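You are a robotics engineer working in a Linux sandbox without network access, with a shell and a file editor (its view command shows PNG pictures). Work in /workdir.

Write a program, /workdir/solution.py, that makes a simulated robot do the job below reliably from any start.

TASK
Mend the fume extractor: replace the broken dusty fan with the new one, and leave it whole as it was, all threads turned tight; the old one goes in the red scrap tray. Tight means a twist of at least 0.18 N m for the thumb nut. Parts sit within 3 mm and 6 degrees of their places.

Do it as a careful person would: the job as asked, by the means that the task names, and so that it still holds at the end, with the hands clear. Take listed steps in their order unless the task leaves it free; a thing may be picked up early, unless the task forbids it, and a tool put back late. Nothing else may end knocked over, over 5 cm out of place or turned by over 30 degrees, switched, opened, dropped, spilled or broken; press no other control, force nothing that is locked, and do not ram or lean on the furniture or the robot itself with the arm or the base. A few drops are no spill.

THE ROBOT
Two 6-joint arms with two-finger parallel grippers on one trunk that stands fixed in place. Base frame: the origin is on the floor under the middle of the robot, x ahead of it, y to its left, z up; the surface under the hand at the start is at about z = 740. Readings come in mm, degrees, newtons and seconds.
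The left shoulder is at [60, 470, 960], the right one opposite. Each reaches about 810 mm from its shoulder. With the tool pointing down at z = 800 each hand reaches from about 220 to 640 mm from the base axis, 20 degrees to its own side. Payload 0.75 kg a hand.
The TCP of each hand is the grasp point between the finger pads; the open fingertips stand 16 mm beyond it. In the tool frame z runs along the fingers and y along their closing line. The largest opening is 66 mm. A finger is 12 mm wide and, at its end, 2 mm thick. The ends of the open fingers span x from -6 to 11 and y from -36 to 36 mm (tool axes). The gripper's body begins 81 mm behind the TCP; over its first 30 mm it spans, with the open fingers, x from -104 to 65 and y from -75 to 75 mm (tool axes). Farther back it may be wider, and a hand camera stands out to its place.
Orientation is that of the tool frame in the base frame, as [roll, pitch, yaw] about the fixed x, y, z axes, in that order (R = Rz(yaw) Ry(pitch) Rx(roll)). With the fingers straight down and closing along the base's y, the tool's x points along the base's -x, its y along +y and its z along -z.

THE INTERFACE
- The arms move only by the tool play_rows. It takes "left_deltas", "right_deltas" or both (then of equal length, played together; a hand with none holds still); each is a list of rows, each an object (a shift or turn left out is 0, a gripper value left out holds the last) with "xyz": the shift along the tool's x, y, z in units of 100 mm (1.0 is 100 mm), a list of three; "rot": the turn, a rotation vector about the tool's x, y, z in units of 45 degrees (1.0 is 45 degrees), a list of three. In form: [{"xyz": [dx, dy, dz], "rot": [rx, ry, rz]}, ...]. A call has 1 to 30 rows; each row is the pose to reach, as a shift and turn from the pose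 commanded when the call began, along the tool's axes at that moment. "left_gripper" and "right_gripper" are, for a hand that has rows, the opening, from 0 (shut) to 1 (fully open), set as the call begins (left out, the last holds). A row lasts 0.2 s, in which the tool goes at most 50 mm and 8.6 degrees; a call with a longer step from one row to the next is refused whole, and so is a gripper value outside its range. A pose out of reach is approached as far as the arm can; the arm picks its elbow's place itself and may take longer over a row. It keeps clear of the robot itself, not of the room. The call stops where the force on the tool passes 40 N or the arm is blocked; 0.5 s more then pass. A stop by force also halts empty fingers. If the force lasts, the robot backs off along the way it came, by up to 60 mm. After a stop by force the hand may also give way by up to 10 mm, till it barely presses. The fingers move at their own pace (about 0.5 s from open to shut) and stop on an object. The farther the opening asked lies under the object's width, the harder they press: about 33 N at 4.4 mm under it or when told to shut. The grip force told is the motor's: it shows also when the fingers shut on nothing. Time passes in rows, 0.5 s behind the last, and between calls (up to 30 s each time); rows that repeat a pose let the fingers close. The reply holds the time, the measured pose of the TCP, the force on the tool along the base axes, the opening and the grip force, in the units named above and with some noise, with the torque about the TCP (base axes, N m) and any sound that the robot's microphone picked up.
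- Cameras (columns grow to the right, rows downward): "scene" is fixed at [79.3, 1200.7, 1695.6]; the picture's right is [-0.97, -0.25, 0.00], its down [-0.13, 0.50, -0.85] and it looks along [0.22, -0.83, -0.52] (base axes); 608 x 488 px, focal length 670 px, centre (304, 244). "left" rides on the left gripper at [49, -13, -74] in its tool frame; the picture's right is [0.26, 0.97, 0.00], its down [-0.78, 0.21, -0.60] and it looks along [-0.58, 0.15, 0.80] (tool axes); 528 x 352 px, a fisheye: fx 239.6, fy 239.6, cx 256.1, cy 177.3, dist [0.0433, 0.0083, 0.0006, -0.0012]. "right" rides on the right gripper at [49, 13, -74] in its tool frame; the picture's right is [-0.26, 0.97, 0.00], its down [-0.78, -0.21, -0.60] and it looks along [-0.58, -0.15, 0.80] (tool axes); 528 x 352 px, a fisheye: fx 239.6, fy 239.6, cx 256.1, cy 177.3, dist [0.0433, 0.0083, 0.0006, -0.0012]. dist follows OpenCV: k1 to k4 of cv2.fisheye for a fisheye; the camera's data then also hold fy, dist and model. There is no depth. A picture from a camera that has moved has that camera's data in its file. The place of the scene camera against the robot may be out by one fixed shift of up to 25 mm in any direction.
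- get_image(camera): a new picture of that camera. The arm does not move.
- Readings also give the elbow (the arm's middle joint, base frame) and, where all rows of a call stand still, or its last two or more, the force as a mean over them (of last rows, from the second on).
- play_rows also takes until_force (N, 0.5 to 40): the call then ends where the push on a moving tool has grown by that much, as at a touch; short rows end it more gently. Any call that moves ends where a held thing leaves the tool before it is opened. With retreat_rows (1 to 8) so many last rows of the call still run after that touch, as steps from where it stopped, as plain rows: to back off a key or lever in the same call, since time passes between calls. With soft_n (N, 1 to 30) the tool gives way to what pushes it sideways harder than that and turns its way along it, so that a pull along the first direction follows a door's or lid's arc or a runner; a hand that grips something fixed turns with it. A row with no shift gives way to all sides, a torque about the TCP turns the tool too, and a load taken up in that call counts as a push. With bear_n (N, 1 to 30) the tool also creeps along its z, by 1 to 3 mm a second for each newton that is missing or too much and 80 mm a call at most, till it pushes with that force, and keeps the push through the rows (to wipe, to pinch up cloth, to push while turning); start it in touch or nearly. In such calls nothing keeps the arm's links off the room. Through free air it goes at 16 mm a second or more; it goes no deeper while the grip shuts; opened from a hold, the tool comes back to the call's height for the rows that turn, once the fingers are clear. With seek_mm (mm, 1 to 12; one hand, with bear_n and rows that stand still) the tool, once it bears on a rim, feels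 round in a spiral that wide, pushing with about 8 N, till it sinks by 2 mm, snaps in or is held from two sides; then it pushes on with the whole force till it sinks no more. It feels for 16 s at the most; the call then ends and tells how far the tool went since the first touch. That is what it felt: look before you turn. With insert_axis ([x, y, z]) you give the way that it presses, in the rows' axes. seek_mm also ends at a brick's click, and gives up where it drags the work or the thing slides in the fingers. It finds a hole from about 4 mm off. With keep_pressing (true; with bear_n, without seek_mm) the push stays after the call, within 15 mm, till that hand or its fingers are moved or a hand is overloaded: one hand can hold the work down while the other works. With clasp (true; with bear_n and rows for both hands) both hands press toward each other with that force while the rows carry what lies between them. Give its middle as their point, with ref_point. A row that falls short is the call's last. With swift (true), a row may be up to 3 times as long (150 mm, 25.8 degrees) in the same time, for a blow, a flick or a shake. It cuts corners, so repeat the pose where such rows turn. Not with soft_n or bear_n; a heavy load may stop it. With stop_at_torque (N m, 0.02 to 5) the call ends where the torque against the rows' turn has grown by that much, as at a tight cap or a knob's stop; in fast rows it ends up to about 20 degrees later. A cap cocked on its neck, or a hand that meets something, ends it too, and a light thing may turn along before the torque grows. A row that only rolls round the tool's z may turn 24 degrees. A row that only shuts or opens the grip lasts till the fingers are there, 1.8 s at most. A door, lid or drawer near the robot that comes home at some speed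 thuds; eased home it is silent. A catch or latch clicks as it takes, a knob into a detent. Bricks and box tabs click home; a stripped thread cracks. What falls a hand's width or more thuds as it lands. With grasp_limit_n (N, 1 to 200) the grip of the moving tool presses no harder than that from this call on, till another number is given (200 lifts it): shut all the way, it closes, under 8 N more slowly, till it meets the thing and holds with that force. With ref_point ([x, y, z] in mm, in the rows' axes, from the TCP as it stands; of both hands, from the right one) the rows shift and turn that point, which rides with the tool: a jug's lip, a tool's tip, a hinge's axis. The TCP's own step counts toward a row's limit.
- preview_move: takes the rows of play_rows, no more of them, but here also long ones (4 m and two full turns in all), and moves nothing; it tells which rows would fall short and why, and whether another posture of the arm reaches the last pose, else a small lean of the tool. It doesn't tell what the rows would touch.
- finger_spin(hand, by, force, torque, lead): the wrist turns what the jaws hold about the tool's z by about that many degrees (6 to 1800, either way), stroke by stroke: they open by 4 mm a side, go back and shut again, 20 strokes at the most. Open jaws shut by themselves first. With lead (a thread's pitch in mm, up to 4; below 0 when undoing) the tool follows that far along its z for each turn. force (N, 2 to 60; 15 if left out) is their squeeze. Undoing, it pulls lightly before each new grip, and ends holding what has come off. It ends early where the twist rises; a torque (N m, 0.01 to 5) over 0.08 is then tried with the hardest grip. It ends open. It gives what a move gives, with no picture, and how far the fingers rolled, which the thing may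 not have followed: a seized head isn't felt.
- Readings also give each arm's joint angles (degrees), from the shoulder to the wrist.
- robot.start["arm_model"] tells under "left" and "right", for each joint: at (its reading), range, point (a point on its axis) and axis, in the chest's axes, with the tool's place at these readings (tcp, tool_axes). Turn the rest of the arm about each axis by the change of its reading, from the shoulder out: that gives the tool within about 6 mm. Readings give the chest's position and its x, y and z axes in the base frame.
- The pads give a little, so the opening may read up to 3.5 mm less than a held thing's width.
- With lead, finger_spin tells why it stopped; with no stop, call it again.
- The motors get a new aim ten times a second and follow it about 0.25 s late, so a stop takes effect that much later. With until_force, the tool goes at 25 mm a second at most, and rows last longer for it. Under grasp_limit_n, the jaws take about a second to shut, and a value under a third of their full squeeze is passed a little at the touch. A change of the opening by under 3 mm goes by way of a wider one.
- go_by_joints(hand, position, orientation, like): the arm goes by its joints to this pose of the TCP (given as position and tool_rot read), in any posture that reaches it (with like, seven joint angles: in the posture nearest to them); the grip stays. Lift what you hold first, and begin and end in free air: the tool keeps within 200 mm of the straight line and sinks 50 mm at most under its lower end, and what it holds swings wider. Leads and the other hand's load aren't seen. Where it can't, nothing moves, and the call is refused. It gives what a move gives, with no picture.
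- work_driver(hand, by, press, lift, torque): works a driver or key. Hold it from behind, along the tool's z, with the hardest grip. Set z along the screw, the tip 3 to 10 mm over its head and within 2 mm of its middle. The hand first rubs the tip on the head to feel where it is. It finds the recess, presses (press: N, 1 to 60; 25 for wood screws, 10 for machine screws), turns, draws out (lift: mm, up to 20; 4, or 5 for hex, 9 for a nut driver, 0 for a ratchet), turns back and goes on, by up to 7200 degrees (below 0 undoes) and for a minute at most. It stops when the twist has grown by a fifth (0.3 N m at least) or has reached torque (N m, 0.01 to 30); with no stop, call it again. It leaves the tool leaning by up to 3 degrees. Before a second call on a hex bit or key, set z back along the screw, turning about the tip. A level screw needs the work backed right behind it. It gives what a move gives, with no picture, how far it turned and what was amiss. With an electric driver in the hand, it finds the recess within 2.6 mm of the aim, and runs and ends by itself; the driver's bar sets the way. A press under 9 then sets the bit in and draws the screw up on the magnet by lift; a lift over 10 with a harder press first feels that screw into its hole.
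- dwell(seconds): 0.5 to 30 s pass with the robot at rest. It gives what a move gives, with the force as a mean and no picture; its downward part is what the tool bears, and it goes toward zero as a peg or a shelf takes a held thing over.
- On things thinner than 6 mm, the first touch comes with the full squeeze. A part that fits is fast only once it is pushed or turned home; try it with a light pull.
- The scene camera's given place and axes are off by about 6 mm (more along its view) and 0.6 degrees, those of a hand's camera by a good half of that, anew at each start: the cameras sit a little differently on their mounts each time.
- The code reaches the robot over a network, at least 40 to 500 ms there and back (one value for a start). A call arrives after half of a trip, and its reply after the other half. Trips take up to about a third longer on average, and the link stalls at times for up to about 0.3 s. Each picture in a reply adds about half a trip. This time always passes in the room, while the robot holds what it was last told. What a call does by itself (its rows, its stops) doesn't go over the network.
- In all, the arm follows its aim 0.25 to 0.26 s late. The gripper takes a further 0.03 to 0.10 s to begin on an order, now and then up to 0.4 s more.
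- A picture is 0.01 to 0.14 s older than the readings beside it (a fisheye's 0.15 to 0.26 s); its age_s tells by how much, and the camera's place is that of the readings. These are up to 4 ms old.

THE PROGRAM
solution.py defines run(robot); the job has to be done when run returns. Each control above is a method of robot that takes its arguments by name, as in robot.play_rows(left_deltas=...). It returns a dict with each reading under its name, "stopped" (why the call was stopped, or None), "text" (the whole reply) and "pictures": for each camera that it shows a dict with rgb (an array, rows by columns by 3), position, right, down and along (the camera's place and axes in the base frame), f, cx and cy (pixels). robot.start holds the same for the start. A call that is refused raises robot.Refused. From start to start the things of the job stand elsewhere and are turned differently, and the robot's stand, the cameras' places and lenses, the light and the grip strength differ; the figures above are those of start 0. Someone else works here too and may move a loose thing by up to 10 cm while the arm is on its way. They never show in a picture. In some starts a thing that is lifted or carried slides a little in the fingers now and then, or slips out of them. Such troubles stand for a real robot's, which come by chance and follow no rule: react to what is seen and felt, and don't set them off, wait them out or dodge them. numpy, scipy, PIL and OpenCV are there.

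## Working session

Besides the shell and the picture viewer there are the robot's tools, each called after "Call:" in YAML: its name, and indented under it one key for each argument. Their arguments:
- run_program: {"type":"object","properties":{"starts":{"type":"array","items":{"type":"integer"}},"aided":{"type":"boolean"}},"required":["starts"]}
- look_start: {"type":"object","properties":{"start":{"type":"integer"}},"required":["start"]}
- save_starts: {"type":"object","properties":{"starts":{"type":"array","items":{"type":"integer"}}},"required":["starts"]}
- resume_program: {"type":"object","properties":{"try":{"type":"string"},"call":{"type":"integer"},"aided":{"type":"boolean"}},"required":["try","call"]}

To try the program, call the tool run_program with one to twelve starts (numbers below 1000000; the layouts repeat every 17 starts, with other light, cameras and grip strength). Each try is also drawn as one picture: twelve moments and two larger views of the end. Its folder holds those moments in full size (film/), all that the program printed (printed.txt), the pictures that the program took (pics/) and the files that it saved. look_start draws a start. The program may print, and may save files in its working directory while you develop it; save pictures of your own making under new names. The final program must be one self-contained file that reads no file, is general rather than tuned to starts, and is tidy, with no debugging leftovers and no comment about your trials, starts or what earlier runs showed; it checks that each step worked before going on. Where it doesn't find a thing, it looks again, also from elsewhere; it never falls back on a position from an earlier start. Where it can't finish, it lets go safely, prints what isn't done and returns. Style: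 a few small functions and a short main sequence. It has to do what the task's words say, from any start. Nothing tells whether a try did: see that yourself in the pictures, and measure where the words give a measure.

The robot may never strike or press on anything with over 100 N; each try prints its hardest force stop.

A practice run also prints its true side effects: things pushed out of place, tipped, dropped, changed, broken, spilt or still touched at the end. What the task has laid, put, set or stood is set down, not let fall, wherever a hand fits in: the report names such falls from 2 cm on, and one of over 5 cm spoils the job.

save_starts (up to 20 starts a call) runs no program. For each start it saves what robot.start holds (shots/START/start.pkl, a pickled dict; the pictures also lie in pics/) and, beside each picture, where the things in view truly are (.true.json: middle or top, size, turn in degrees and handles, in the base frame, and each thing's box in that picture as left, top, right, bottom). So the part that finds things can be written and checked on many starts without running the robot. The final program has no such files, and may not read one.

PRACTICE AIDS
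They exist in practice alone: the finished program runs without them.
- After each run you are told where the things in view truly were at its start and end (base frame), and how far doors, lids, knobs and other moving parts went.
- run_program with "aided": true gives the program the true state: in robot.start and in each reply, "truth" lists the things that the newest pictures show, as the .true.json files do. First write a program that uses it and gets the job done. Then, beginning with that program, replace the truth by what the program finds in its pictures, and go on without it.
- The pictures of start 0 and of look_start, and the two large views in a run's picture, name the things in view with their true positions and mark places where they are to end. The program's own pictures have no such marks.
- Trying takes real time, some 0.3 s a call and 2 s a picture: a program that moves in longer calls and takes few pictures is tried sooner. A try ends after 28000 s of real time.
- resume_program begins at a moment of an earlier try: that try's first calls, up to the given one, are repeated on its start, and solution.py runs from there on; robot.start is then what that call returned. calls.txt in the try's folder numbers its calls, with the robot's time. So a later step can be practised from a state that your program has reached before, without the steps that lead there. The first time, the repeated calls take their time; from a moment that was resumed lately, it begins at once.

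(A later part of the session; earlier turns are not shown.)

```bash
cd /workdir; ls; ls src dev; wc -l src/*; cat src/a_geo.py src/b_parts.py
```

```text
__pycache__
dev
mont.py
pics
runs
shots
show.py
solution.py
src
start0
tile.py
dev:
calls.py
dd.pkl
fing.pkl
fits.pkl
geo.py
lay.py
lib0.py
lib1.py
m1.py
m10.py
m11.py
m12.py
m13.py
m14.py
m15.py
m16.py
m2.py
m3.py
m4.py
m5.py
m6.py
m7.py
m8.py
m9.py
main1.py
main2.py
main3.py
mk.sh
mkstate.py
n1.py
n2.py
n3.py
n4.py
off.pkl
off2.pkl
pics.py
state0.pkl
sum.sh
t1.py
t2.py
t3.py
t4.py
t5.py
v1.py
v2.py
v3.py

src:
a_geo.py
b_parts.py
c_vision.py
d_arm.py
e_job.py
z_dev.py
   70 src/a_geo.py
   86 src/b_parts.py
  132 src/c_vision.py
  180 src/d_arm.py
  551 src/e_job.py
   36 src/z_dev.py
 1055 total
"""Replaces the fan of a fume extractor, guided by the hand cameras."""
from contextlib import suppress
from dataclasses import dataclass, replace

import cv2
import numpy as np
from numpy.linalg import inv, norm
from scipy.ndimage import map_coordinates
from scipy.optimize import least_squares
from scipy.spatial.transform import Rotation

TABLE = 740.0
DOWN = np.diag([-1.0, 1, -1, 1])


class Trouble(Exception):
    """A step did not work."""


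# Poses are 4 x 4 matrices, in mm; angles are in degrees.

def frame(R, p):
    T = np.eye(4)
    T[:3, :3], T[:3, 3] = R, p
    return T


def turn(radians):
    return cv2.Rodrigues(np.asarray(radians, float))[0]


def rotvec(R):
    return Rotation.from_matrix(R).as_rotvec()


def flat(x=0.0, y=0.0, z=0.0, yaw=0.0):
    return frame(turn([0, 0, np.radians(yaw)]), [x, y, z])


def pitch(angle):
    return frame(turn([0, np.radians(angle), 0]), 0)


def carry(T, points):
    return np.asarray(points, float) @ T[:3, :3].T + T[:3, 3]


def up(T, height):
    return flat(z=height) @ T


def yaw_of(T):
    return np.degrees(np.arctan2(T[1, 0] - T[0, 1], T[0, 0] + T[1, 1]))


def tilt_of(T):
    return np.degrees(np.arccos(min(1, abs(T[2, 2]))))


def level(T):
    return flat(*T[:3, 3], yaw_of(T))


def wrap(angle, period=360):
    return (angle + period / 2) % period - period / 2


def apart(A, B):
    return norm(A[:2, 3] - B[:2, 3])


# An edge model has one row a point: place, outward normal, tangent, sign of the step in tone going
# outward (0: either), and whether it shows only toward the camera (1), only away (-1) or always (0).

def line(a, b, out, sign, n, side=0):
    a, b = np.array(a, float), np.array(b, float)
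    rest = np.r_[out, (b - a) / norm(b - a), sign, side]
    return np.c_[a + np.outer((np.arange(n) + .5) / n, b - a), np.tile(rest, (n, 1))]


def box(w, h, sign, x=0, y=0, z=0, side=0, step=4):
    rows = []
    for s in (1, -1):
        u, v = x + s * w / 2, y + s * h / 2
        rows.append(line((x - w / 2, v, z), (x + w / 2, v, z), (0, s, 0), sign, max(1, w // step), side))
        rows.append(line((u, y - h / 2, z), (u, y + h / 2, z), (s, 0, 0), sign, max(1, h // step), side))
    return np.vstack(rows)


def ring(r, sign, n, x=0, y=0, z=0, side=0):
    a = np.arange(n) * 2 * np.pi / n
    c, s, o = np.cos(a), np.sin(a), np.zeros(n)
    return np.c_[x + r * c, y + r * s, z + o, c, s, o, -s, c, o, o + sign, o + side]


@dataclass(eq=False)
class Shape:
    """A kind of part. Its frame lies in the middle of its broad upper face."""
    edges: np.ndarray
    size: tuple = (0, 0)            # of that face
    depth: float = 0.0              # from that face down to the underside
    period: int = 0                 # the turn after which it looks the same (0: round)
    handle: float = 0.0             # width of what the fingers take it by
    hold: float = 0.0               # height of the TCP over the face when it is held
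    entry: float = 0.0              # height over its seat at which it enters the extractor
    grip_step: int = 15             # the turn between two ways to take it
    tone: tuple = (.33, .33, .33)   # weights of red, green and blue that bring its edges out
    colour: tuple = (1, 1, 1)       # weights whose sum is above 0 near its middle
    shiny: bool = False             # whether only the ratio of its colours can be trusted

    @property
    def radius(self):
        return norm(self.size) / 2 if self.period else self.size[0] / 2

    def grey(self, rgb):
        return (70 * np.log(rgb + 8) if self.shiny else rgb) @ np.float32(self.tone)


SLOTS = [box(4, 32, 1, x, y) for x in range(-45, 46, 9) for y in (-32, 32)]
CORNER_HOLES = [ring(2.2, 1, 6, x, y) for x in (-35, 35) for y in (-35, 35)]
GRILLE = Shape(np.vstack([box(142, 122, 0), *SLOTS]), (142, 122), 4, 180, handle=23, hold=20, entry=21)
FILTER = Shape(np.vstack([box(104, 104, -1, side=-1), box(91, 37, 1, y=27), box(91, 37, 1, y=-27)]),
               (104, 104), 10.5, 180, handle=12, hold=18, entry=24.5, grip_step=180)
FAN = Shape(np.vstack([box(80, 80, 0, step=3), ring(37.5, 1, 48), *CORNER_HOLES, ring(16.5, -1, 32, z=12),
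                       ring(13, 1, 32, z=12)]), (80, 80), 25, 90, handle=33, hold=18, entry=28)
NEW_FAN = replace(FAN, colour=(-.68, 1, -.68))
NUT = Shape(np.vstack([ring(12.45, -1, 48, side=-1), ring(12.45, -1, 48, z=-9.3, side=1)]),
            (26, 26), 15, 0, handle=24.5, hold=6, entry=10.5, tone=(0, 1, -1), colour=(0, 1, -1.8), shiny=True)
TRAY = Shape(np.vstack([box(150, 130, -1, side=-1), box(150, 130, -1, z=-30, side=1)]),
             (150, 130), 30, 180, tone=(1, -1, 0), colour=(1, -1.9, 0))
# The extractor's frame is that of the grille in its place, also while it is open.
SHUT_HOUSING = replace(GRILLE, depth=81.5)
OPEN_HOUSING = replace(SHUT_HOUSING, tone=(-1, 0, 1), colour=(-1.4, 0, 1),
                       edges=np.vstack([box(142, 122, -1, z=-4.8), box(106, 106, 1, z=-4.8)]))
FILTER_SEAT, FAN_SEAT, STUDS = flat(z=-18.8), flat(z=-43), [flat(x, 0, 15.2) for x in (62, -62)]
STUD_HEIGHT, THREAD_TURNS, THREAD_PITCH = 17, 6, 1.0


def fingers(opening):
    rows = []
    for s in (1, -1):
        def at(x, y, z):
            return x, s * (opening / 2 + y), z
        rows += [line(at(-3.5, .58, 10), at(-20.1, 5.22, -35), (0, -s, 0), 1, 20),
                 line(at(-2.4, .1, 15.9), at(3.6, -.1, 16.1), (0, -s, 0), 1, 6),
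                 line(at(9, 3.61, 13), at(13.25, 12.63, -8), (1, 0, 0), 1, 16)]
    return Shape(np.vstack(rows))


FINGER_HULLS = ([(-3.5, 0, 16), (4, 0, 16), (9, 3, 16), (15, 17, -18), (-20, 5, -35), (-36, 8, -76), (0, 25, -76)],
                [(15, 14, -16), (16, 31, -20), (20, 42, -38), (0, 80, -76), (-36, 20, -76)])
# Points on the underside of the gripper's body, of its camera and of the fingers' backs, in the tool's frame.
HAND = np.array([(x, y, -81) for x in np.linspace(-104, 65, 5) for y in np.linspace(-75, 75, 5)]
                + [(x, y, -58) for x in (45, 85) for y in (-30, 30)]
                + [(x, y * (26 + .45 * h), 16 - h) for x in (-10, 10) for y in (-1, 1) for h in (0, 30, 60)])
```

```bash
cd /workdir; cat src/c_vision.py
```

```text
class View:
    """A picture of a hand camera, with the camera's pose and what hides the room in it."""

    def __init__(self, picture, pose):
        self.picture, self.pose = picture, pose
        self.rgb = cv2.GaussianBlur(picture["rgb"].astype(np.float32), (0, 0), .7)
        v, u = np.indices(self.rgb.shape[:2])
        self.clear = (np.hypot(u - picture["cx"], v - picture["cy"]) < 1.1 * picture["f"]).astype(np.uint8)
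        self.clear[:3] = self.clear[-3:] = self.clear[:, :3] = self.clear[:, -3:] = 0

    def pixels(self, points):
        p, (x, y, z) = self.picture, np.moveaxis(carry(inv(self.pose), points), -1, 0)
        r = np.hypot(x, y) + 1e-9
        t = np.arctan2(r, z)
        s = t * np.polyval([*p["dist"][::-1], 1], np.minimum(t * t, 2)) / r
        return np.stack([p["cx"] + p["f"] * s * x, p["cy"] + p["fy"] * s * y], -1)

    def hide(self, corners):
        """Leaves out the part of the picture that the convex body with these corners covers."""
        corners, t = np.array(corners), np.linspace(0, 1, 6)[:, None, None, None]
        uv = self.pixels((t * corners + (1 - t) * corners[:, None]).reshape(-1, 3))
        hull = cv2.convexHull(np.round(uv).astype(np.int32))
        cv2.fillConvexPoly(self.clear, hull, 0)
        cv2.polylines(self.clear, [hull], True, 0, 5)

    def from_above(self, xy, z):
        """The colours at these places of a level plane, and where they are in view."""
        uv = self.pixels(np.dstack([xy, np.full(xy.shape[:2], z)])).astype(np.float32)
        return cv2.remap(self.rgb, uv, None, cv2.INTER_LINEAR), cv2.remap(self.clear, uv, None, cv2.INTER_NEAREST) > 0

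    def edges(self, image, T, model, reach):
        """The strongest edge across each point of the model: pixel, normal, whether found, whether in view."""
        points, out = carry(T, model[:, :3]), model[:, 3:6] @ T[:3, :3].T
        uv = self.pixels(points)
        normal = (self.pixels(points + .1 * model[:, 6:9] @ T[:3, :3].T) - uv) @ [[0, -1], [1, 0]]
        normal *= (np.sign(((self.pixels(points + .1 * out) - uv) * normal).sum(1)) / norm(normal, axis=1))[:, None]
        steps = np.arange(-reach - 1, reach + 1.01, .5)
        along = uv[:, None] + steps[:, None] * normal[:, None]
        profile = map_coordinates(image, [along[..., 1], along[..., 0]], order=1, mode="nearest")
        slope = profile[:, 2:] - profile[:, :-2]
        slope = np.where(model[:, 9:10] == 0, abs(slope), slope * model[:, 9:10])
        k = np.argmax(slope[:, 1:-1] * np.exp(-.35 * (steps[2:-2] / reach) ** 2), 1) + 1
        a, b, c = (slope[np.arange(len(k)), k + i] for i in (-1, 0, 1))
        offset = steps[k + 1] + .5 * np.clip(.5 * (a - c) / np.minimum(a - 2 * b + c, -1e-6), -1, 1)
        shown = map_coordinates(self.clear, uv.T[::-1], order=0) > 0
        shown &= ((self.pose[:3, 3] - points) * out).sum(1) * model[:, 10] >= 0
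        return uv + offset[:, None] * normal, normal, shown & (b > 2.5) & (b >= a) & (b >= c), shown

    def fit(self, shape, guess, spread, reaches=(6, 4, 3, 2)):
        """The pose near the guess (spread: in mm and degrees) that lays the shape on the picture's edges,
        and the share of its points that then lie on one."""
        model, image, v = shape.edges, shape.grey(self.rgb), np.zeros(7)
        prior = np.r_[.5 / np.array(spread[:3]), .5 / np.radians(spread[3:]), 1] ** 2

        def pose(v):
            return guess @ frame(turn(v[3:6]), v[:3])

        def misses(v):
            gap = self.pixels(carry(pose(v), model[found, :3])) - uv[found]
            return (gap * normal[found]).sum(1) + v[6] * model[found, 9] * (not shape.shiny)

        for reach in reaches:
            uv, normal, found, shown = self.edges(image, pose(v), model, reach)
            if found.sum() < 12:
                return guess, 0.0
            for _ in range(3):
                r = misses(v)
                J = np.array([(misses(v + d) - r) / 1e-4 for d in 1e-4 * np.eye(7)]).T
                w = 1 / (1 + (r / (.2 * reach)) ** 2)
                v = v - np.linalg.solve(J.T @ (J * w[:, None]) + np.diag(prior), J.T @ (w * r) + prior * v)
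        return pose(v), (abs(misses(v)) < (1 if shape.shiny else .7)).sum() / max(shown.sum(), .35 * (1 - abs(model[:, 10]) / 2).sum())

    def candidates(self, shape, near, radius, swing, count):
        """Level poses, within radius and swing of near, at which the picture looks most like the shape."""
        model = shape.edges[shape.edges[:, 2] == shape.edges[0, 2]]
        cell = max(1.0, norm(self.pose[:3, 3] - near[:3, 3]) / 240)
        half, span = int(shape.radius / cell) + 2, int(radius / cell)
        grid = np.moveaxis(np.mgrid[-span - half:span + half + 1, -span - half:span + half + 1], 0, -1) * cell
        rgb, clear = self.from_above(grid + near[:2, 3], near[2, 3] + model[0, 2])
        gx, gy = np.gradient(shape.grey(rgb))
        strength = np.hypot(gx, gy) + 3
        gx, gy = gx / strength * clear, gy / strength * clear
        field = cv2.GaussianBlur(np.dstack([gx, gy, gx * gx - gy * gy, 2 * gx * gy]).astype(np.float32), (0, 0), .8)
        best, yaws, swing = -1.0, 0.0, min(swing, shape.period / 2)
        for yaw in yaw_of(near) + np.arange(-swing, swing + 1, 3):
            at = np.round(carry(flat(yaw=yaw), model[:, :3])[:, :2] / cell).astype(int) + half
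            (nx, ny, _), sign = carry(flat(yaw=yaw), model[:, 3:6]).T, model[:, 9]
            kernel = np.zeros((2 * half + 1, 2 * half + 1, 4), np.float32)
            np.add.at(kernel, tuple(at.T), np.c_[sign * nx, sign * ny, np.c_[nx * nx - ny * ny, 2 * nx * ny] * (sign == 0)[:, None]])
            score = cv2.matchTemplate(field, kernel, cv2.TM_CCORR)
            best, yaws = np.maximum(best, score), np.where(score > best, yaw, yaws)
        coloured = np.uint8((rgb @ np.float32(shape.colour) > 5) & clear)
        best *= cv2.dilate(coloured, np.ones((half + 2, half + 2)))[half:-half, half:-half]
        poses = []
        while len(poses) < count and best.max() > 0:
            i, j = np.unravel_index(best.argmax(), best.shape)
            poses.append(flat(*near[:3, 3] + np.array([i - span, j - span, 0]) * cell, yaws[i, j]))
            cv2.circle(best, (int(j), int(i)), int(5 / cell) + 1, -1, -1)
        return poses

    def matches(self, shape, near, radius, swing=180, spread=(8, 8, 3, 2, 2, 5)):
        """Poses of the shape around near, each with its quality, the best first."""
        fits = [self.fit(shape, T, spread, (4, 3, 2, 2)) for T in self.candidates(shape, near, radius, swing, 5)]
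        return sorted(fits, key=lambda match: -match[1])

    def clutter(self, grid, z):
        """Which places of the table are well in view, and which of those are not bare."""
        rgb, clear = self.from_above(grid, z)
        clear &= norm(grid - self.pose[:2, 3] - [80, 0], axis=2) < 290
        shade = np.log(rgb + 10)
        contrast = cv2.morphologyEx(shade, cv2.MORPH_GRADIENT, np.ones((3, 3)))
        even = clear & (contrast[..., 1] < .18) & (contrast.max(2) < .5)
        bare = even & (abs(shade[..., 1] - np.median(shade[even, 1])) < .55)
        return clear, cv2.morphologyEx(np.uint8(clear & ~bare), cv2.MORPH_OPEN, np.ones((2, 2))) > 0


GRID = np.moveaxis(np.mgrid[140:700:4, -760:300:4], 0, -1).astype(float)


def distances(T):
    return norm(GRID - T[:2, 3], axis=2)


def room_map(views, z):
    """For each place of GRID: how far around it the table is seen to be bare."""
    seen, cluttered = np.any([view.clutter(GRID, z) for view in views], axis=0)
    room = 4 * cv2.distanceTransform(np.pad(np.uint8(seen & ~cluttered), 1), cv2.DIST_L2, 5)[1:-1, 1:-1]
    _, patches = cv2.connectedComponents(np.uint8(room > 16))
    below = np.array([distances(view.pose) < 90 for view in views]).any(0)
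    return room * np.isin(patches, patches[below & (patches > 0)])
```

```bash
cd /workdir; cat src/d_arm.py
```

```text
class Arm:
    """One arm with its gripper and camera. Its poses are true ones: the readings plus the joints' offsets."""
    JOINTS = [0, 1, 3, 4, 5, 6]
    # How far each joint's command must lie from its goal, when it comes from above and from below.
    PLAY = [[-.15, -2.3, -.7, -.1, -.25, -.15], [.15, -.2, .1, .1, .25, .15]]

    def __init__(self, robot, hand):
        self.robot, self.hand = robot, hand
        model, chest = robot.start["arm_model"][hand], np.array(robot.start["chest position"])
        zero, points, axes = (np.array(model[k])[self.JOINTS] for k in ("at", "point", "axis"))
        # The left arm's joints are counted in the same sense as those of the right one.
        self.signs = np.array([-1, 1, 1, -1, 1, -1]) if hand == "left" else np.ones(6)
        self.zero, self.points, self.axes = zero * self.signs, points + chest, axes * (self.signs / norm(axes, axis=1))[:, None]
        self.tool = frame(Rotation.from_matrix(np.transpose(model["tool_axes"])).as_matrix(), model["tcp"] + chest)
        self.shoulder = flat(*self.points[1])
        self.offsets, self.play, self.load = np.zeros(6), np.array(self.PLAY), None
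        self.read(robot.start)
        self.command = self.q + self.play.mean(0)
        self.camera = self.find_camera(robot.start["pictures"][hand])

    def read(self, reply):
        R = Rotation.from_euler("xyz", reply[self.hand + "_tool_rot"], degrees=True).as_matrix()
        angles = np.array(reply[self.hand + "_joint angles"])[self.JOINTS] * self.signs
        self.q = self.solve(frame(R, reply[self.hand + "_position"]), angles)
        self.opening, self.stopped = reply[self.hand + "_gripper_width"], reply.get("stopped")
        self.twist = -R[:, 2] @ reply[self.hand + "_wrist_torque"]
        self.reply = reply  # DEV

    def find_camera(self, picture):
        """The camera's true pose on the tool, from the outline of the fingers."""
        axes = Rotation.from_matrix(np.transpose([picture[k] for k in ("right", "down", "along")])).as_matrix()
        view = View(picture, inv(self.pose) @ frame(axes, picture["position"]))
        shift, _ = max((view.fit(fingers(self.opening), flat(x, y, z), (4, 4, 4, .1, .1, .1), (6, 4, 2, 2))
                        for x in (-5, 0, 5) for y in (-4, 0, 4) for z in (-4, 0, 4)), key=lambda match: match[1])
        note("mount", self.hand, shift[:3, 3], _)  # DEV
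        return inv(shift) @ view.pose

    def chain(self, q):
        """The tool's pose at these joint angles, and its change with each of them."""
        T, axes, points = np.eye(4), [], []
        for point, axis, angle in zip(self.points, self.axes, np.radians(q - self.zero)):
            axes.append(T[:3, :3] @ axis)
            points.append(carry(T, point))
            R = turn(axis * angle)
            T = T @ frame(R, point - R @ point)
        T = T @ self.tool
        return T, np.radians(np.c_[np.cross(axes, T[:3, 3] - np.array(points)), axes].T)

    def solve(self, T, q):
        for _ in range(40):
            F, J = self.chain(q)
            step = np.linalg.solve(J, np.r_[T[:3, 3] - F[:3, 3], rotvec(T[:3, :3] @ F[:3, :3].T)])
            q = q + step * min(1, 15 / (abs(step).max() + 1e-9))
            if abs(step).max() < 1e-3:
                break
        return q

    @property
    def pose(self):
        return self.chain(self.q + self.offsets)[0]

    def bearing(self, T):
        x, y = T[:2, 3] - self.shoulder[:2, 3]
        return np.degrees(np.arctan2(y, x))

    def roll_for(self, T):
        return wrap(self.bearing(T @ flat(z=-200)) - yaw_of(T @ DOWN))

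    def joints(self, T, near=None):
        if near is None:
            near = np.array([self.bearing(T @ flat(z=-200)), 25, 80, 0, 70, self.roll_for(T)])
        return self.solve(T, near + self.offsets) - self.offsets

    def reaches(self, T):
        wrist = T @ flat(z=-200)
        return (norm(wrist[:3, 3] - self.shoulder[:3, 3]) < 597 and apart(wrist, self.shoulder) > 130
                and abs(self.roll_for(T)) < 162)

    def jump(self, T):
        """Goes through free air by the joints."""
        command = self.joints(T) + self.play.mean(0)
        F = self.chain(command)[0]
        self.read(self.robot.go_by_joints(
            hand=self.hand, position=F[:3, 3].tolist(), like=np.insert(command * self.signs, 2, 0).tolist(),
            orientation=Rotation.from_matrix(F[:3, :3]).as_euler("xyz", degrees=True).tolist()))
        self.command = command

    def play_rows(self, rows, command, opening=None, **options):
        """Plays rows that end at this joint command. Raises Trouble if the load is lost."""
        if opening is not None:
            options[self.hand + "_gripper"] = min(1, opening / 66)
        self.read(self.robot.play_rows(**{self.hand + "_deltas": rows}, **options))
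        self.command = command
        if reason := self.stopped:
            self.jump(self.pose)    # A stop shifts the robot's own command; this makes it known again.
            self.stopped = reason
        if self.load and self.opening < self.load.shape.handle - 6:
            thing, self.load = self.load, None
            thing.pose = self.pose @ inv(thing.grasp)
            raise Trouble(f"the {thing.name} slipped out of the fingers")

    def rows(self, commands, **options):
        """Plays a list of joint commands, till its end or a stop."""
        for i in range(0, len(commands), 26):
            back, part = inv(self.chain(self.command)[0]), commands[i:i + 26]
            steps = [back @ self.chain(q)[0] for q in part]
            self.play_rows([{"xyz": (S[:3, 3] / 100).tolist(), "rot": (rotvec(S[:3, :3]) * 4 / np.pi).tolist()}
                            for S in steps], part[-1], **options)
            if self.stopped:
                break

    def follow(self, poses, learn=False, **options):
        """Goes through the poses, with each joint's play taken up on the side that it moves to."""
        start, lead, commands, way, travel = self.q, self.command - self.q, [], np.zeros(6), np.zeros(6)
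        q = start
        for T, near in poses:
            change = self.joints(T, q if near is None else near) - q
            sign = np.sign(change) * (abs(change) > .02)
            travel = np.where(sign * way < 0, 0, travel) + abs(change)
            way, q = np.where(sign != 0, sign, way), q + change
            lead = np.where(sign > 0, self.play[1], np.where(sign < 0, self.play[0], lead))
            commands.append(q + lead)
        self.rows(commands + commands[-1:], **options)
        if learn and not self.stopped:
            side, j = (way > 0).astype(int), np.arange(6)
            error = self.command - self.q - self.play[side, j]
            telling = (way != 0) & ((abs(self.q - start) > .15) | (travel > 1) | (error * way > 0))
            LAGS.append((self.hand, self.q, way, abs(self.q - start), self.command - self.q, self.load and self.load.name))  # DEV
            self.play[side, j] += .6 * np.clip(error, -1, 1) * telling

    def move(self, T, step=25, learn=True, **options):
        """Goes along a straight line."""
        A, q0, q1 = self.pose, self.q, self.joints(T)
        swing = abs(q1[5] - q0[5] - q1[0] + q0[0]) + np.degrees(np.arccos(min(1, A[:3, 2] @ T[:3, 2])))
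        count = int(max(norm(T[:3, 3] - A[:3, 3]) / step, swing / 6)) + 1
        poses = []
        for t in np.arange(1, count + 1) / count:
            q = q0 + t * (q1 - q0)
            poses.append((frame(self.chain(q + self.offsets)[0][:3, :3], A[:3, 3] + t * (T[:3, 3] - A[:3, 3])), q))
        self.follow(poses, learn, **options)

    def miss(self, T):
        """How far the tool is off the pose, in mm or degrees, with height counting half."""
        askew = np.degrees(norm(rotvec((self.pose @ inv(T))[:3, :3])))
        return max(apart(self.pose, T), abs(self.pose - T)[2, 3] / 2, askew)

    def go(self, T, within=1.0, step=25):
        """Moves, and corrects till the tool rests at the pose."""
        for _ in range(6):
            if self.miss(T) < within:
                break
            self.move(T, step)
            if self.stopped:
                raise Trouble(f"the {self.hand} hand was stopped: {self.stopped}")
        if _ > 3: note("  go", _, within, self.pose[:3, 3] - T[:3, 3], self.miss(T))  # DEV

    def spin(self, angle, rate=23, **options):
        """Rolls the wrist: clockwise, as seen from above."""
        count = int(abs(angle) / rate) + 1
        rows = [{"rot": [0, 0, angle * (i + 1) / count / 45]} for i in range(count)]
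        self.play_rows(rows, self.command + [0, 0, 0, 0, 0, angle], **options)

    def grip(self, opening):
        self.load = None
        self.rows([self.command] * 4, opening=opening)

    def sink(self):
        """Lets the arm's weight down, so that it follows what it holds rather than lifts it."""
        self.rows([np.r_[self.command[0], self.q[1:3] + self.play[1, 1:3], self.command[3:]]])

    def look(self):
        self.read(self.robot.dwell(seconds=.5))
        view = View(self.robot.get_image(camera=self.hand)["pictures"][self.hand], self.pose @ self.camera)
        for hull in FINGER_HULLS:
            for side in (1, -1):
                view.hide(carry(self.pose, (hull + np.array([0, self.opening / 2, 0])) * [1, side, 1]))
        keep(self, view)  # DEV
        return view
```

```bash
cd /workdir; head -c 29000 src/e_job.py
```

```text
@dataclass(eq=False)
class Thing:
    name: str
    shape: Shape
    seat: np.ndarray = None     # its place in the extractor
    fitted: bool = False        # whether it is there
    pose: np.ndarray = None     # where it was last seen
    spot: np.ndarray = None     # a free place for it on the table
    grasp: np.ndarray = None    # the tool's pose in its frame, while it is held
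    undone: float = 0.0         # of a nut: how many turns it is from tight


class Bench:
    """The arms and what is known of the things on the table."""

    def __init__(self, robot):
        self.right, self.left = Arm(robot, "right"), Arm(robot, "left")
        self.table, self.failures = TABLE, (Trouble, robot.Refused)
        self.housing, self.tray = Thing("extractor", SHUT_HOUSING), Thing("scrap tray", TRAY)
        self.grille, self.filter = Thing("grille", GRILLE, flat(), True), Thing("filter", FILTER, FILTER_SEAT, True)
        self.old_fan, self.new_fan = Thing("old fan", FAN, FAN_SEAT, True), Thing("new fan", NEW_FAN, FAN_SEAT)
        self.drawn = np.zeros(3)    # how far the extractor has been slid from its place
        self.nuts = [Thing("thumb nut", NUT, stud, True) for stud in STUDS]


# Getting about

def mirrored(arm, x, y, z):
    return flat(x, y if arm.hand == "right" else -y, z) @ DOWN


def safe_pose(bench, T, thing=None):
    """The tool's pose, raised till the fingers and what they hold pass over the extractor."""
    lowest = T[2, 3] - (thing.shape.hold + thing.shape.depth if thing else 18)
    return up(T, max(0, bench.table + SHUT_HOUSING.depth + STUD_HEIGHT + 10 - lowest))


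def travel(bench, arm, T, within=3):
    """Goes up, across and down to the pose."""
    if apart(arm.pose, T) > 25 or abs(arm.roll_for(T) - arm.q[5]) > 30:
        for stop in (safe_pose(bench, arm.pose, arm.load), safe_pose(bench, T, arm.load)):
            arm.go(stop, 5, 10 if apart(stop, arm.pose) < 5 else 30)
    arm.go(T, within, 12)


def viewpoint(arm, place, height, swing=0):
    """An upright pose over the place, or as near to that as the arm gets."""
    T = flat(*place[:3, 3] + [0, 0, height], arm.bearing(place))
    poses = (T @ flat(-back, yaw=swing) @ DOWN for back in range(10, 500, 10))
    return next((pose for pose in poses if arm.reaches(pose)), mirrored(arm, *LOOKOUTS[0]))


def stow(bench, arm):
    arm.go(safe_pose(bench, arm.pose), 5, 10)
    arm.jump(mirrored(arm, 280, -450, 1050))


# Seeing

LOOKOUTS = [(270, -260, 1050), (440, -240, 1050), (440, -470, 1050), (260, -500, 1050), (360, -70, 1050), (240, -20, 1050)]


def best_match(bench, view, thing, near, radius, swing=180, raw=False, **options):
    """The thing's likeliest pose in the view, leaving out its known twin, and the match's quality."""
    twins = [t.pose for t in (bench.old_fan, bench.new_fan, *bench.nuts)
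             if t is not thing and t.pose is not None and t.shape.size == thing.shape.size]
    for pose, quality in view.matches(thing.shape, near, radius, swing, **options):
        if all(norm((pose - twin)[:3, 3]) > 20 for twin in twins):
            return (level(pose) if tilt_of(pose) < 4 and not raw else pose), quality
    return near, 0.0


def sight(bench, arm, thing, radius=15):
    """Looks for the thing near its last place, from where the hand is. Tells whether it was there."""
    view = arm.look()
    if arm.load:
        (w, h), depth = np.array(arm.load.shape.size) / 2, arm.load.shape.depth
        view.hide(carry(arm.pose @ inv(arm.load.grasp), [(x, y, z) for x in (-w, w) for y in (-h, h) for z in (0, -depth)]))
    pose, quality = best_match(bench, view, thing, thing.pose, radius, radius * .8)
    note("sight", thing.name, pose, quality)  # DEV
    if quality > .45:
        thing.pose = pose
    return quality > .45


def confirm(bench, arm, thing):
    travel(bench, arm, safe_pose(bench, viewpoint(arm, thing.pose, 110)), 6)
    thing.pose, quality = best_match(bench, arm.look(), thing, thing.pose, 60, 20, spread=(15, 15, 10, 5, 5, 5))
    note("confirm", thing.name, thing.pose, quality)  # DEV
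    return quality > .5


def search(bench, arm, thing):
    """Looks for the thing around its last place and then over the whole table, and checks each find from close by."""
    last, housing = thing.pose, bench.housing.pose
    heights = [bench.table + thing.shape.depth]
    lookouts = [mirrored(arm, *place) for place in LOOKOUTS]
    if last is not None:
        lookouts.insert(0, viewpoint(arm, flat(*last[:2, 3], bench.table), 240))
        if thing.seat is not None and apart(last, housing) < 200:
            heights += [(housing @ thing.seat)[2, 3], housing[2, 3] + thing.shape.depth]
    for lookout in lookouts:
        travel(bench, arm, lookout, 6)
        view, yaw = arm.look(), 0 if last is None else yaw_of(last)
        middle = (lookout @ flat(-70))[:2, 3]
        thing.pose, quality = max((best_match(bench, view, thing, flat(*middle, z, yaw), 330, spread=(15, 15, 10, 5, 5, 5))
                                   for z in heights), key=lambda match: match[1])
        note("search", thing.name, thing.pose, quality)  # DEV
        if quality > .42 and confirm(bench, arm, thing):
            return
        thing.pose = last
    raise Trouble(f"the {thing.name} was not found")


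def locate(bench, arm, thing, height=60):
    """Measures the thing's pose from just above it, after a search if it isn't where it was."""
    if thing.fitted:
        locate(bench, arm, bench.housing)
        thing.pose = bench.housing.pose @ up(thing.seat, thing.undone * THREAD_PITCH)
        return
    for _ in range(3):
        if thing.pose is not None:
            travel(bench, arm, safe_pose(bench, viewpoint(arm, thing.pose, height)))
            if sight(bench, arm, thing):
                return
        search(bench, arm, thing)
    raise Trouble(f"the {thing.name} was not seen clearly")


def calibrate(bench, arm, thing):
    """Finds the joints' offsets from several views of one level thing."""
    height, seen = thing.pose[2, 3], []

    def misfit(x):
        errors = [inv(flat(*x[6:])) @ arm.chain(q + x[:6])[0] @ in_tool for q, in_tool in seen]
        drift = (arm.chain(seen[0][0] + x[:6])[0] - arm.chain(seen[0][0])[0])[:3, 3]
        return np.r_[.1 * x[:6], .3 * (x[8] - height), .2 * drift,
                     np.ravel([np.r_[2 * E[:3, 3], 5 * np.degrees(rotvec(E[:3, :3]))] for E in errors])]

    for back, aside, rise, swing in ((20, 0, 130, 0), (50, -35, 85, -35), (0, 35, 85, 35), (10, 0, 65, 80), (0, 0, 65, -80)):
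        place = flat(*thing.pose[:2, 3], height, arm.bearing(thing.pose)) @ flat(-back, aside)
        travel(bench, arm, safe_pose(bench, viewpoint(arm, place, rise, swing)), 6)
        pose, quality = best_match(bench, arm.look(), thing, level(thing.pose), 50, 15, spread=(15, 15, 15, 5, 5, 5), raw=True)
        if quality > .5:
            seen.append((arm.q, inv(arm.pose) @ pose))
            result = least_squares(misfit, np.r_[arm.offsets, pose[:3, 3], yaw_of(pose)], loss="soft_l1", f_scale=2, max_nfev=15)
            arm.offsets, thing.pose = result.x[:6], flat(*result.x[6:])
            note("calibrate", quality, result.x, result.cost, abs(result.fun[10:]).max())  # DEV
    if len(seen) < 4 or abs(result.fun[10:]).max() > 8:
        raise Trouble(f"the {thing.name} did not stay in view")


def scan_room(bench, arm, lookouts):
    views = []
    for lookout in lookouts:
        travel(bench, arm, mirrored(arm, *lookout), 6)
        views.append(arm.look())
    room = room_map(views, bench.table)
    for nut in bench.nuts:
        if nut.pose is not None:
            room = np.minimum(room, distances(nut.pose) - 35)
    return room


def best_place(bench, thing, room, cost):
    """The cheapest place with room for the thing and for the hand."""
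    cost = np.where(room > max(thing.shape.radius + 8, 45), cost + 3 * np.maximum(0, 80 - room), np.inf)
    if cost.min() == np.inf:
        raise Trouble(f"there is no room for the {thing.name}")
    return flat(*GRID[np.unravel_index(cost.argmin(), cost.shape)], bench.table + thing.shape.depth)


def parking_place(bench, arm, things):
    """A place on the arm's own side for the last of the things, that leaves room for those before it."""
    room, out, off = scan_room(bench, arm, LOOKOUTS[:4]), distances(arm.shoulder), distances(bench.housing.pose)
    cost = np.where((out > 215) & (out < 520) & (off > 195), off + .5 * out + 3 * np.maximum(0, GRID[..., 1] + 220), np.inf)
    for thing in things:
        place = best_place(bench, thing, room, cost)
        room = np.minimum(room, distances(place) - thing.shape.radius - 8)
    note("park", thing.name, place)  # DEV
    return place


# Handling

def hold_pose(shape, yaw, lean=0):
    return flat(0, 0, shape.hold - 10, yaw) @ pitch(-lean) @ flat(z=10) @ DOWN


def hits_housing(bench, T, part):
    """Whether the hand would meet the extractor at this pose, when it holds a part that is outside of it."""
    x, y, z = carry(inv(bench.housing.pose) @ T, HAND).T
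    return apart(part, bench.housing.pose) > 75 and bool(np.any((abs(x) < 78) & (abs(y) < 68) & (z < STUD_HEIGHT + 4)))


def plan(bench, arm, thing, goals):
    """The least leaning grasp that serves to take the thing and to put it at one of the goals, and that goal."""
    def cost(place, grasp):
        T = place @ grasp
        fine = arm.reaches(T) and arm.reaches(safe_pose(bench, T, thing)) and not hits_housing(bench, T, place)
        return arm.roll_for(T) ** 2 if fine else np.inf

    for lean in (0, 8, 16, 24, 32):
        grasps = [hold_pose(thing.shape, yaw, side) for yaw in range(0, 360, thing.shape.grip_step) for side in {lean, -lean}]
        options = [(start + cost(goal, G), G, goal) for G in grasps if (start := cost(thing.pose, G)) < np.inf for goal in goals]
        total, grasp, goal = min(options, key=lambda option: option[0], default=(np.inf, None, None))
        if total < np.inf:
            note("plan", thing.name, lean, "roll", arm.roll_for(thing.pose @ grasp), arm.roll_for(goal @ grasp), goal)  # DEV
            return grasp, goal
    raise Trouble(f"the {thing.name} is out of reach")


def close_on(arm, thing, T):
    """Goes down to the pose and shuts the fingers, and checks that the thing is between them."""
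    arm.go(T, 1.2, 7)
    note("  grip at", (arm.pose - T)[:3, 3], arm.command - arm.q)  # DEV
    if arm.miss(T) > 3:
        raise Trouble(f"the hand did not get to the {thing.name}")
    arm.grip(0)
    if abs(arm.opening - thing.shape.handle) > 3.5:
        raise Trouble(f"the fingers missed the {thing.name}")
    thing.grasp = inv(thing.pose) @ arm.pose


def take(bench, arm, thing, goals):
    """Picks the thing up. Returns the goal that it was grasped for."""
    arm.grip(thing.shape.handle + 16)
    for _ in range(4):
        expected, (grasp, goal) = thing.pose, plan(bench, arm, thing, goals)
        travel(bench, arm, up(thing.pose @ grasp, 35))
        if not sight(bench, arm, thing):
            locate(bench, arm, thing)
        elif apart(thing.pose, expected) < 12:
            close_on(arm, thing, thing.pose @ grasp)
            arm.load, thing.fitted = thing, False
            arm.move(safe_pose(bench, up(arm.pose, 10), thing), 6)
            return goal
    raise Trouble(f"the {thing.name} did not stay in view")


def feel_load(arm):
    """Measures how the held thing sits in the fingers now."""
    thing, view, best = arm.load, arm.look(), (None, 0)
    for shift, angle in ((s, a) for s in (0, 4, 8) for a in (0, -8, 8, -18, 18)):
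        guess = arm.pose @ flat(z=10 + shift) @ pitch(angle) @ flat(z=-10) @ inv(thing.grasp)
        best = max(best, view.fit(thing.shape, guess, (4, 4, 2, 6, 6, 6)), key=lambda match: match[1])
        if best[1] > .55:
            break
    if best[1] > .35:
        thing.grasp = inv(best[0]) @ arm.pose
    thing.pose = arm.pose @ inv(thing.grasp)
    note("  held", inv(DOWN) @ inv(thing.grasp), best[1])  # DEV


def lower(bench, arm, seat, entry=4, slack=6):
    """Lowers the load onto its seat, which it meets from entry mm above on. It may rest up to slack mm high."""
    thing = arm.load
    for attempt in range(8):
        aim = seat @ flat(yaw=137 * attempt) @ flat(min(2, .5 * attempt)) @ flat(yaw=-137 * attempt)
        travel(bench, arm, up(aim, entry + 12) @ thing.grasp)
        feel_load(arm)
        arm.go(up(aim, entry + 4) @ thing.grasp, slack / 3, 8)
        for height in np.linspace(entry, -3, int(entry / 8) + 2)[1:]:
            arm.move(up(aim, height) @ thing.grasp, 3, False)
            if arm.stopped or (inv(seat) @ arm.pose @ inv(thing.grasp))[2, 3] > max(height, 0) + 4:
                break
        feel_load(arm)
        note("lowered", thing.name, inv(seat) @ thing.pose)  # DEV
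        if (inv(seat) @ thing.pose)[2, 3] < slack and tilt_of(thing.pose) < 4 + slack:
            return
        arm.move(up(arm.pose, entry + 12 - (inv(seat) @ thing.pose)[2, 3]), 5)
    raise Trouble(f"the {thing.name} did not go into its place")


def let_go(arm):
    arm.grip(arm.load.shape.handle + 16)
    arm.move(up(arm.pose, 35), 8)


def recheck(bench, arm, base, within):
    """On the way with a load, looks past it at the base it is meant for, till two looks agree on where that is."""
    heading = np.degrees(np.arctan2(*(base.pose - arm.pose)[1::-1, 3])) if apart(arm.pose, base.pose) > 100 else arm.bearing(base.pose)
    for rise in (10, 60, 0, 110, 30):
        known, height = base.pose, safe_pose(bench, up(arm.pose, -300), arm.load)[2, 3] + rise
        spot = flat(*known[:2, 3], height, heading) @ flat(-arm.load.shape.radius - 90)
        poses = [spot @ flat(yaw=side) @ DOWN for side in (90, -90)]
        travel(bench, arm, min(poses, key=lambda T: abs(arm.roll_for(T))), 6)
        seen = sight(bench, arm, base) or sight(bench, arm, base, 120)
        if seen and apart(base.pose, known) < within and abs(yaw_of(base.pose @ inv(known))) < within:
            base.pose = known
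            return
    raise Trouble(f"the {base.name} is not where it was")


def park(bench, arm, thing):
    """Moves the thing to its spot on the table, and checks it there."""
    lower(bench, arm, take(bench, arm, thing, [thing.spot @ flat(yaw=yaw) for yaw in range(0, 360, 30)]))
    let_go(arm)
    if not sight(bench, arm, thing):
        raise Trouble(f"the {thing.name} is not where it was put")


def put_in(bench, arm, thing, base, seats, entry, slack):
    """Moves the thing to one of the seats in the base, and checks it there."""
    seat = inv(base.pose) @ take(bench, arm, thing, [base.pose @ seat for seat in seats])
    recheck(bench, arm, base, 1.5 * slack)
    lower(bench, arm, base.pose @ seat, entry, slack)
    let_go(arm)
    seen = sight(bench, arm, thing)
    error = inv(base.pose @ seat) @ thing.pose
    note("placed", thing.name, error)  # DEV
    if not seen or norm(error[:3, 3]) > 2 * slack or tilt_of(error) > 4 + slack:
        raise Trouble(f"the {thing.name} does not sit in its place")


def free_hand(bench, arm):
    """Sets down what the hand holds, on its spot if it has one, and draws back."""
    thing = arm.load
    if thing and thing.spot is not None:
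        lower(bench, arm, flat(*thing.spot[:3, 3], yaw_of(arm.pose @ inv(thing.grasp))))
    elif thing:
        arm.move(up(arm.pose, bench.table - arm.pose[2, 3]), 5, False, until_force=12)
    arm.grip(thing.shape.handle + 16 if thing else max(arm.opening, FAN.handle + 16))
    arm.go(safe_pose(bench, arm.pose), 5, 10)


def slide(bench, arm, shift):
    """Slides the shut extractor over the table by the grille's knob."""
    housing = bench.housing
    goal = flat(*shift) @ housing.pose
    for _ in range(4):
        if apart(housing.pose, goal) < 8:
            return
        start, grasp = housing.pose, plan(bench, arm, housing, [goal])[0]
        arm.grip(GRILLE.handle + 16)
        travel(bench, arm, up(start @ grasp, 25))
        if sight(bench, arm, housing):
            close_on(arm, housing, housing.pose @ grasp)
            arm.move(up(goal, 2) @ housing.grasp, 5, False)
            arm.sink()
            housing.pose = level(arm.pose @ inv(housing.grasp))
            bench.drawn += (housing.pose - start)[:3, 3] * [1, 1, 0]
            free_hand(bench, arm)
        locate(bench, arm, housing)
    raise Trouble("the extractor does not slide")


def draw_near(bench, arm):
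    """Slides the extractor toward the arm if an upright hand cannot get well to both of its nuts."""
    def stretch(T):
        return max(apart(T @ stud, arm.shoulder) for stud in STUDS)

    def crowding(T):
        return sum(max(0, GRILLE.radius + other.shape.radius - apart(T, other.pose))
                   for other in (bench.tray, bench.new_fan, *bench.nuts) if other.pose is not None and not other.fitted)

    locate(bench, arm, bench.housing)
    pose = bench.housing.pose
    if stretch(pose) > 570:
        shifts = [flat(x, y) for x in range(-200, 50, 5) for y in range(-200, 50, 5) if stretch(flat(x, y) @ pose) < 545]
        if not shifts:
            raise Trouble("the extractor is out of reach")
        slide(bench, arm, min(shifts, key=lambda S: norm(S[:2, 3]) + 3 * crowding(S @ pose))[:3, 3])


def put_back(bench, arm):
    locate(bench, arm, bench.housing)
    slide(bench, arm, -bench.drawn)


# The thumb nuts

SWEEP = 158     # the wrist's roll to either side


def nut_grasp(bench, arm, nut, roll):
    """The tool's pose on a nut that sits on its stud, with the wrist at this roll."""
    height = (bench.housing.pose @ nut.seat)[2, 3] + THREAD_PITCH * np.clip(nut.undone, 0, THREAD_TURNS)
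    return flat(*nut.pose[:2, 3], height) @ hold_pose(NUT, arm.bearing(nut.pose) - roll)


def reach_nut(bench, arm, nut):
    draw_near(bench, arm)
    nut.pose = bench.housing.pose @ up(nut.seat, THREAD_PITCH * max(0, nut.undone))
    arm.grip(NUT.handle + 16)
    travel(bench, arm, up(nut_grasp(bench, arm, nut, 0), 10))


def stroke(bench, arm, nut, start, angle, **options):
    """Takes the nut anew, with the wrist's roll at start, and turns it by the angle."""
    arm.grip(NUT.handle + 16)
    arm.go(up(nut_grasp(bench, arm, nut, arm.roll_for(arm.pose)), 10), 3, 8)
    arm.spin(start - arm.roll_for(arm.pose))
    if not sight(bench, arm, nut, 8):
        raise Trouble("a thumb nut is not where it was")
    close_on(arm, nut, nut_grasp(bench, arm, nut, start))
    if angle > 0:
        arm.sink()
    arm.spin(angle, **options)
    nut.undone -= (arm.roll_for(arm.pose) - start) / 360
    note("stroke", nut.undone, arm.twist, arm.stopped, arm.pose[:3, 3], arm.command - arm.q)  # DEV


def nut_height(bench, nut):
    return (nut.pose - bench.housing.pose @ nut.seat)[2, 3]


def unscrew(bench, arm, nut):
    """Turns the nut till it has risen off its thread."""
    reach_nut(bench, arm, nut)
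    while nut.undone < THREAD_TURNS + 1 or nut_height(bench, nut) < THREAD_PITCH * THREAD_TURNS * .6:
        if nut.undone > 2 * THREAD_TURNS:
            raise Trouble("a thumb nut does not come off")
        stroke(bench, arm, nut, SWEEP, -2 * SWEEP)
    nut.undone = THREAD_TURNS
    free_hand(bench, arm)


def firm_up(bench, arm, nut):
    """Turns the nut on in small steps. Tells whether it stood the twist, beyond the wrist's own friction."""
    arm.grip(NUT.handle + 16)
    arm.spin(6, 3)
    friction, twists = max(arm.twist, 0), [0, 0]
    stroke(bench, arm, nut, -25, 2)
    for _ in range(12):
        arm.spin(4, 2)
        twists.append(arm.twist - friction)
        note("firm", friction, np.array(twists))  # DEV
        if min(twists[-2:]) > .33 or min(twists[-3:]) > .22:
            return True
    return False


def tighten(bench, arm, nut):
    """Turns the nut down till it sits on the grille and stands the twist."""
    reach_nut(bench, arm, nut)
    while nut.undone > -4:
        stroke(bench, arm, nut, -SWEEP, 2 * SWEEP, rate=23 if nut.undone > 1.4 else 12, stop_at_torque=.25)
        if arm.stopped and firm_up(bench, arm, nut):
            note("tight", nut.undone, nut_height(bench, nut))  # DEV
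            if nut_height(bench, nut) < 3:
                nut.undone = 0
                return free_hand(bench, arm)
            stroke(bench, arm, nut, SWEEP, -2 * SWEEP)
    raise Trouble("a thumb nut does not come tight")


# The job

def survey(bench, arm):
    stow(bench, bench.left)
    arm.jump(mirrored(arm, *LOOKOUTS[0]))
    search(bench, arm, bench.housing)
    bench.housing.pose[2, 3] = TABLE + SHUT_HOUSING.depth
    calibrate(bench, arm, bench.housing)
    bench.table = bench.housing.pose[2, 3] - SHUT_HOUSING.depth
    search(bench, arm, bench.new_fan)
    search(bench, arm, bench.tray)


def lift_out(bench, arm, thing):
    """Takes a part off the extractor and lays it on the table."""
    later = [part for part in (bench.grille, bench.filter) if part.spot is None and part is not thing]
    thing.spot = parking_place(bench, arm, later + [thing])
    locate(bench, arm, thing)
    park(bench, arm, thing)
    if thing is bench.grille:
        bench.housing.shape = OPEN_HOUSING


def scrap(bench, arm, fan):
    """Brings the fan to the tray, by way of the table and the other hand if the tray is too far off."""
    tray, left = bench.tray, bench.left

    def stretch(arm):
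        return max(apart(thing.pose, arm.shoulder) for thing in (fan, tray))

    stow(bench, left)
    locate(bench, arm, fan)
    if min(stretch(arm), stretch(left)) > 640:
        room = scan_room(bench, arm, LOOKOUTS[4:])
        fan.spot = best_place(bench, fan, room, 3 * np.maximum(distances(arm.shoulder), distances(left.shoulder)))
        park(bench, arm, fan)
    if stretch(arm) > max(640, stretch(left)):
        stow(bench, arm)
        arm = left
        calibrate(bench, arm, fan)
    locate(bench, arm, tray, 130)
    put_in(bench, arm, fan, tray, [flat(z=-1, yaw=yaw) for yaw in range(0, 360, 90)], 4, 6)
    stow(bench, left)


def fit(bench, arm, thing):
    """Puts a part into its place in the extractor."""
    if thing.spot is None:
        thing.spot = thing.pose
    turns = range(0, 360, thing.shape.period or 30) if thing.shape is not FILTER and thing.shape is not GRILLE else [0]
    seats = [up(thing.seat, thing.undone * THREAD_PITCH) @ flat(yaw=yaw) for yaw in turns]
    if thing in bench.nuts:
        draw_near(bench, arm)
    else:
        locate(bench, arm, bench.housing)
    put_in(bench, arm, thing, bench.housing, seats, thing.shape.entry, 2.2)
    thing.fitted = True
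    if thing is bench.grille:
        bench.housing.shape = SHUT_HOUSING


def persist(bench, step, *things):
    """Runs a step; after trouble, frees the hands and runs it anew."""
    for attempt in range(5):
        try:
            if attempt:
                for arm in bench.left, bench.right:
                    free_hand(bench, arm)
            return step(bench, bench.right, *things)
        except bench.failures as trouble:
            note("TROUBLE", trouble)  # DEV
            last = trouble
    raise last


def give_up(bench):
    """Lowers what a hand still holds till it touches, and lets go."""
    for arm in bench.left, bench.right:
        if arm.load:
            arm.load.spot = None
        with suppress(*bench.failures):
            free_hand(bench, arm)


def run(robot):
    bench = Bench(robot)
    steps = [(survey,)]
    steps += [(step, nut) for nut in bench.nuts for step in (unscrew, lift_out)]
    steps += [(lift_out, bench.grille), (lift_out, bench.filter), (scrap, bench.old_fan)]
    steps += [(fit, bench.new_fan), (fit, bench.filter), (fit, bench.grille)]
    steps += [(step, nut) for nut in bench.nuts for step in (fit, tighten)]
    steps += [(put_back,), (stow,)]
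    try:
        while steps:
            note("STEP", steps[0][0].__name__, *(t.name for t in steps[0][1:]))  # DEV
            persist(bench, *steps[0])
            steps.pop(0)
        print("The extractor is mended.")
    except bench.failures as trouble:
        give_up(bench)
        left = (" ".join([step.__name__.replace("_", " "), *(thing.name for thing in things)]) for step, *things in steps)
        print(f"Stopped: {trouble}. Not done: {', '.join(left)}.")
```

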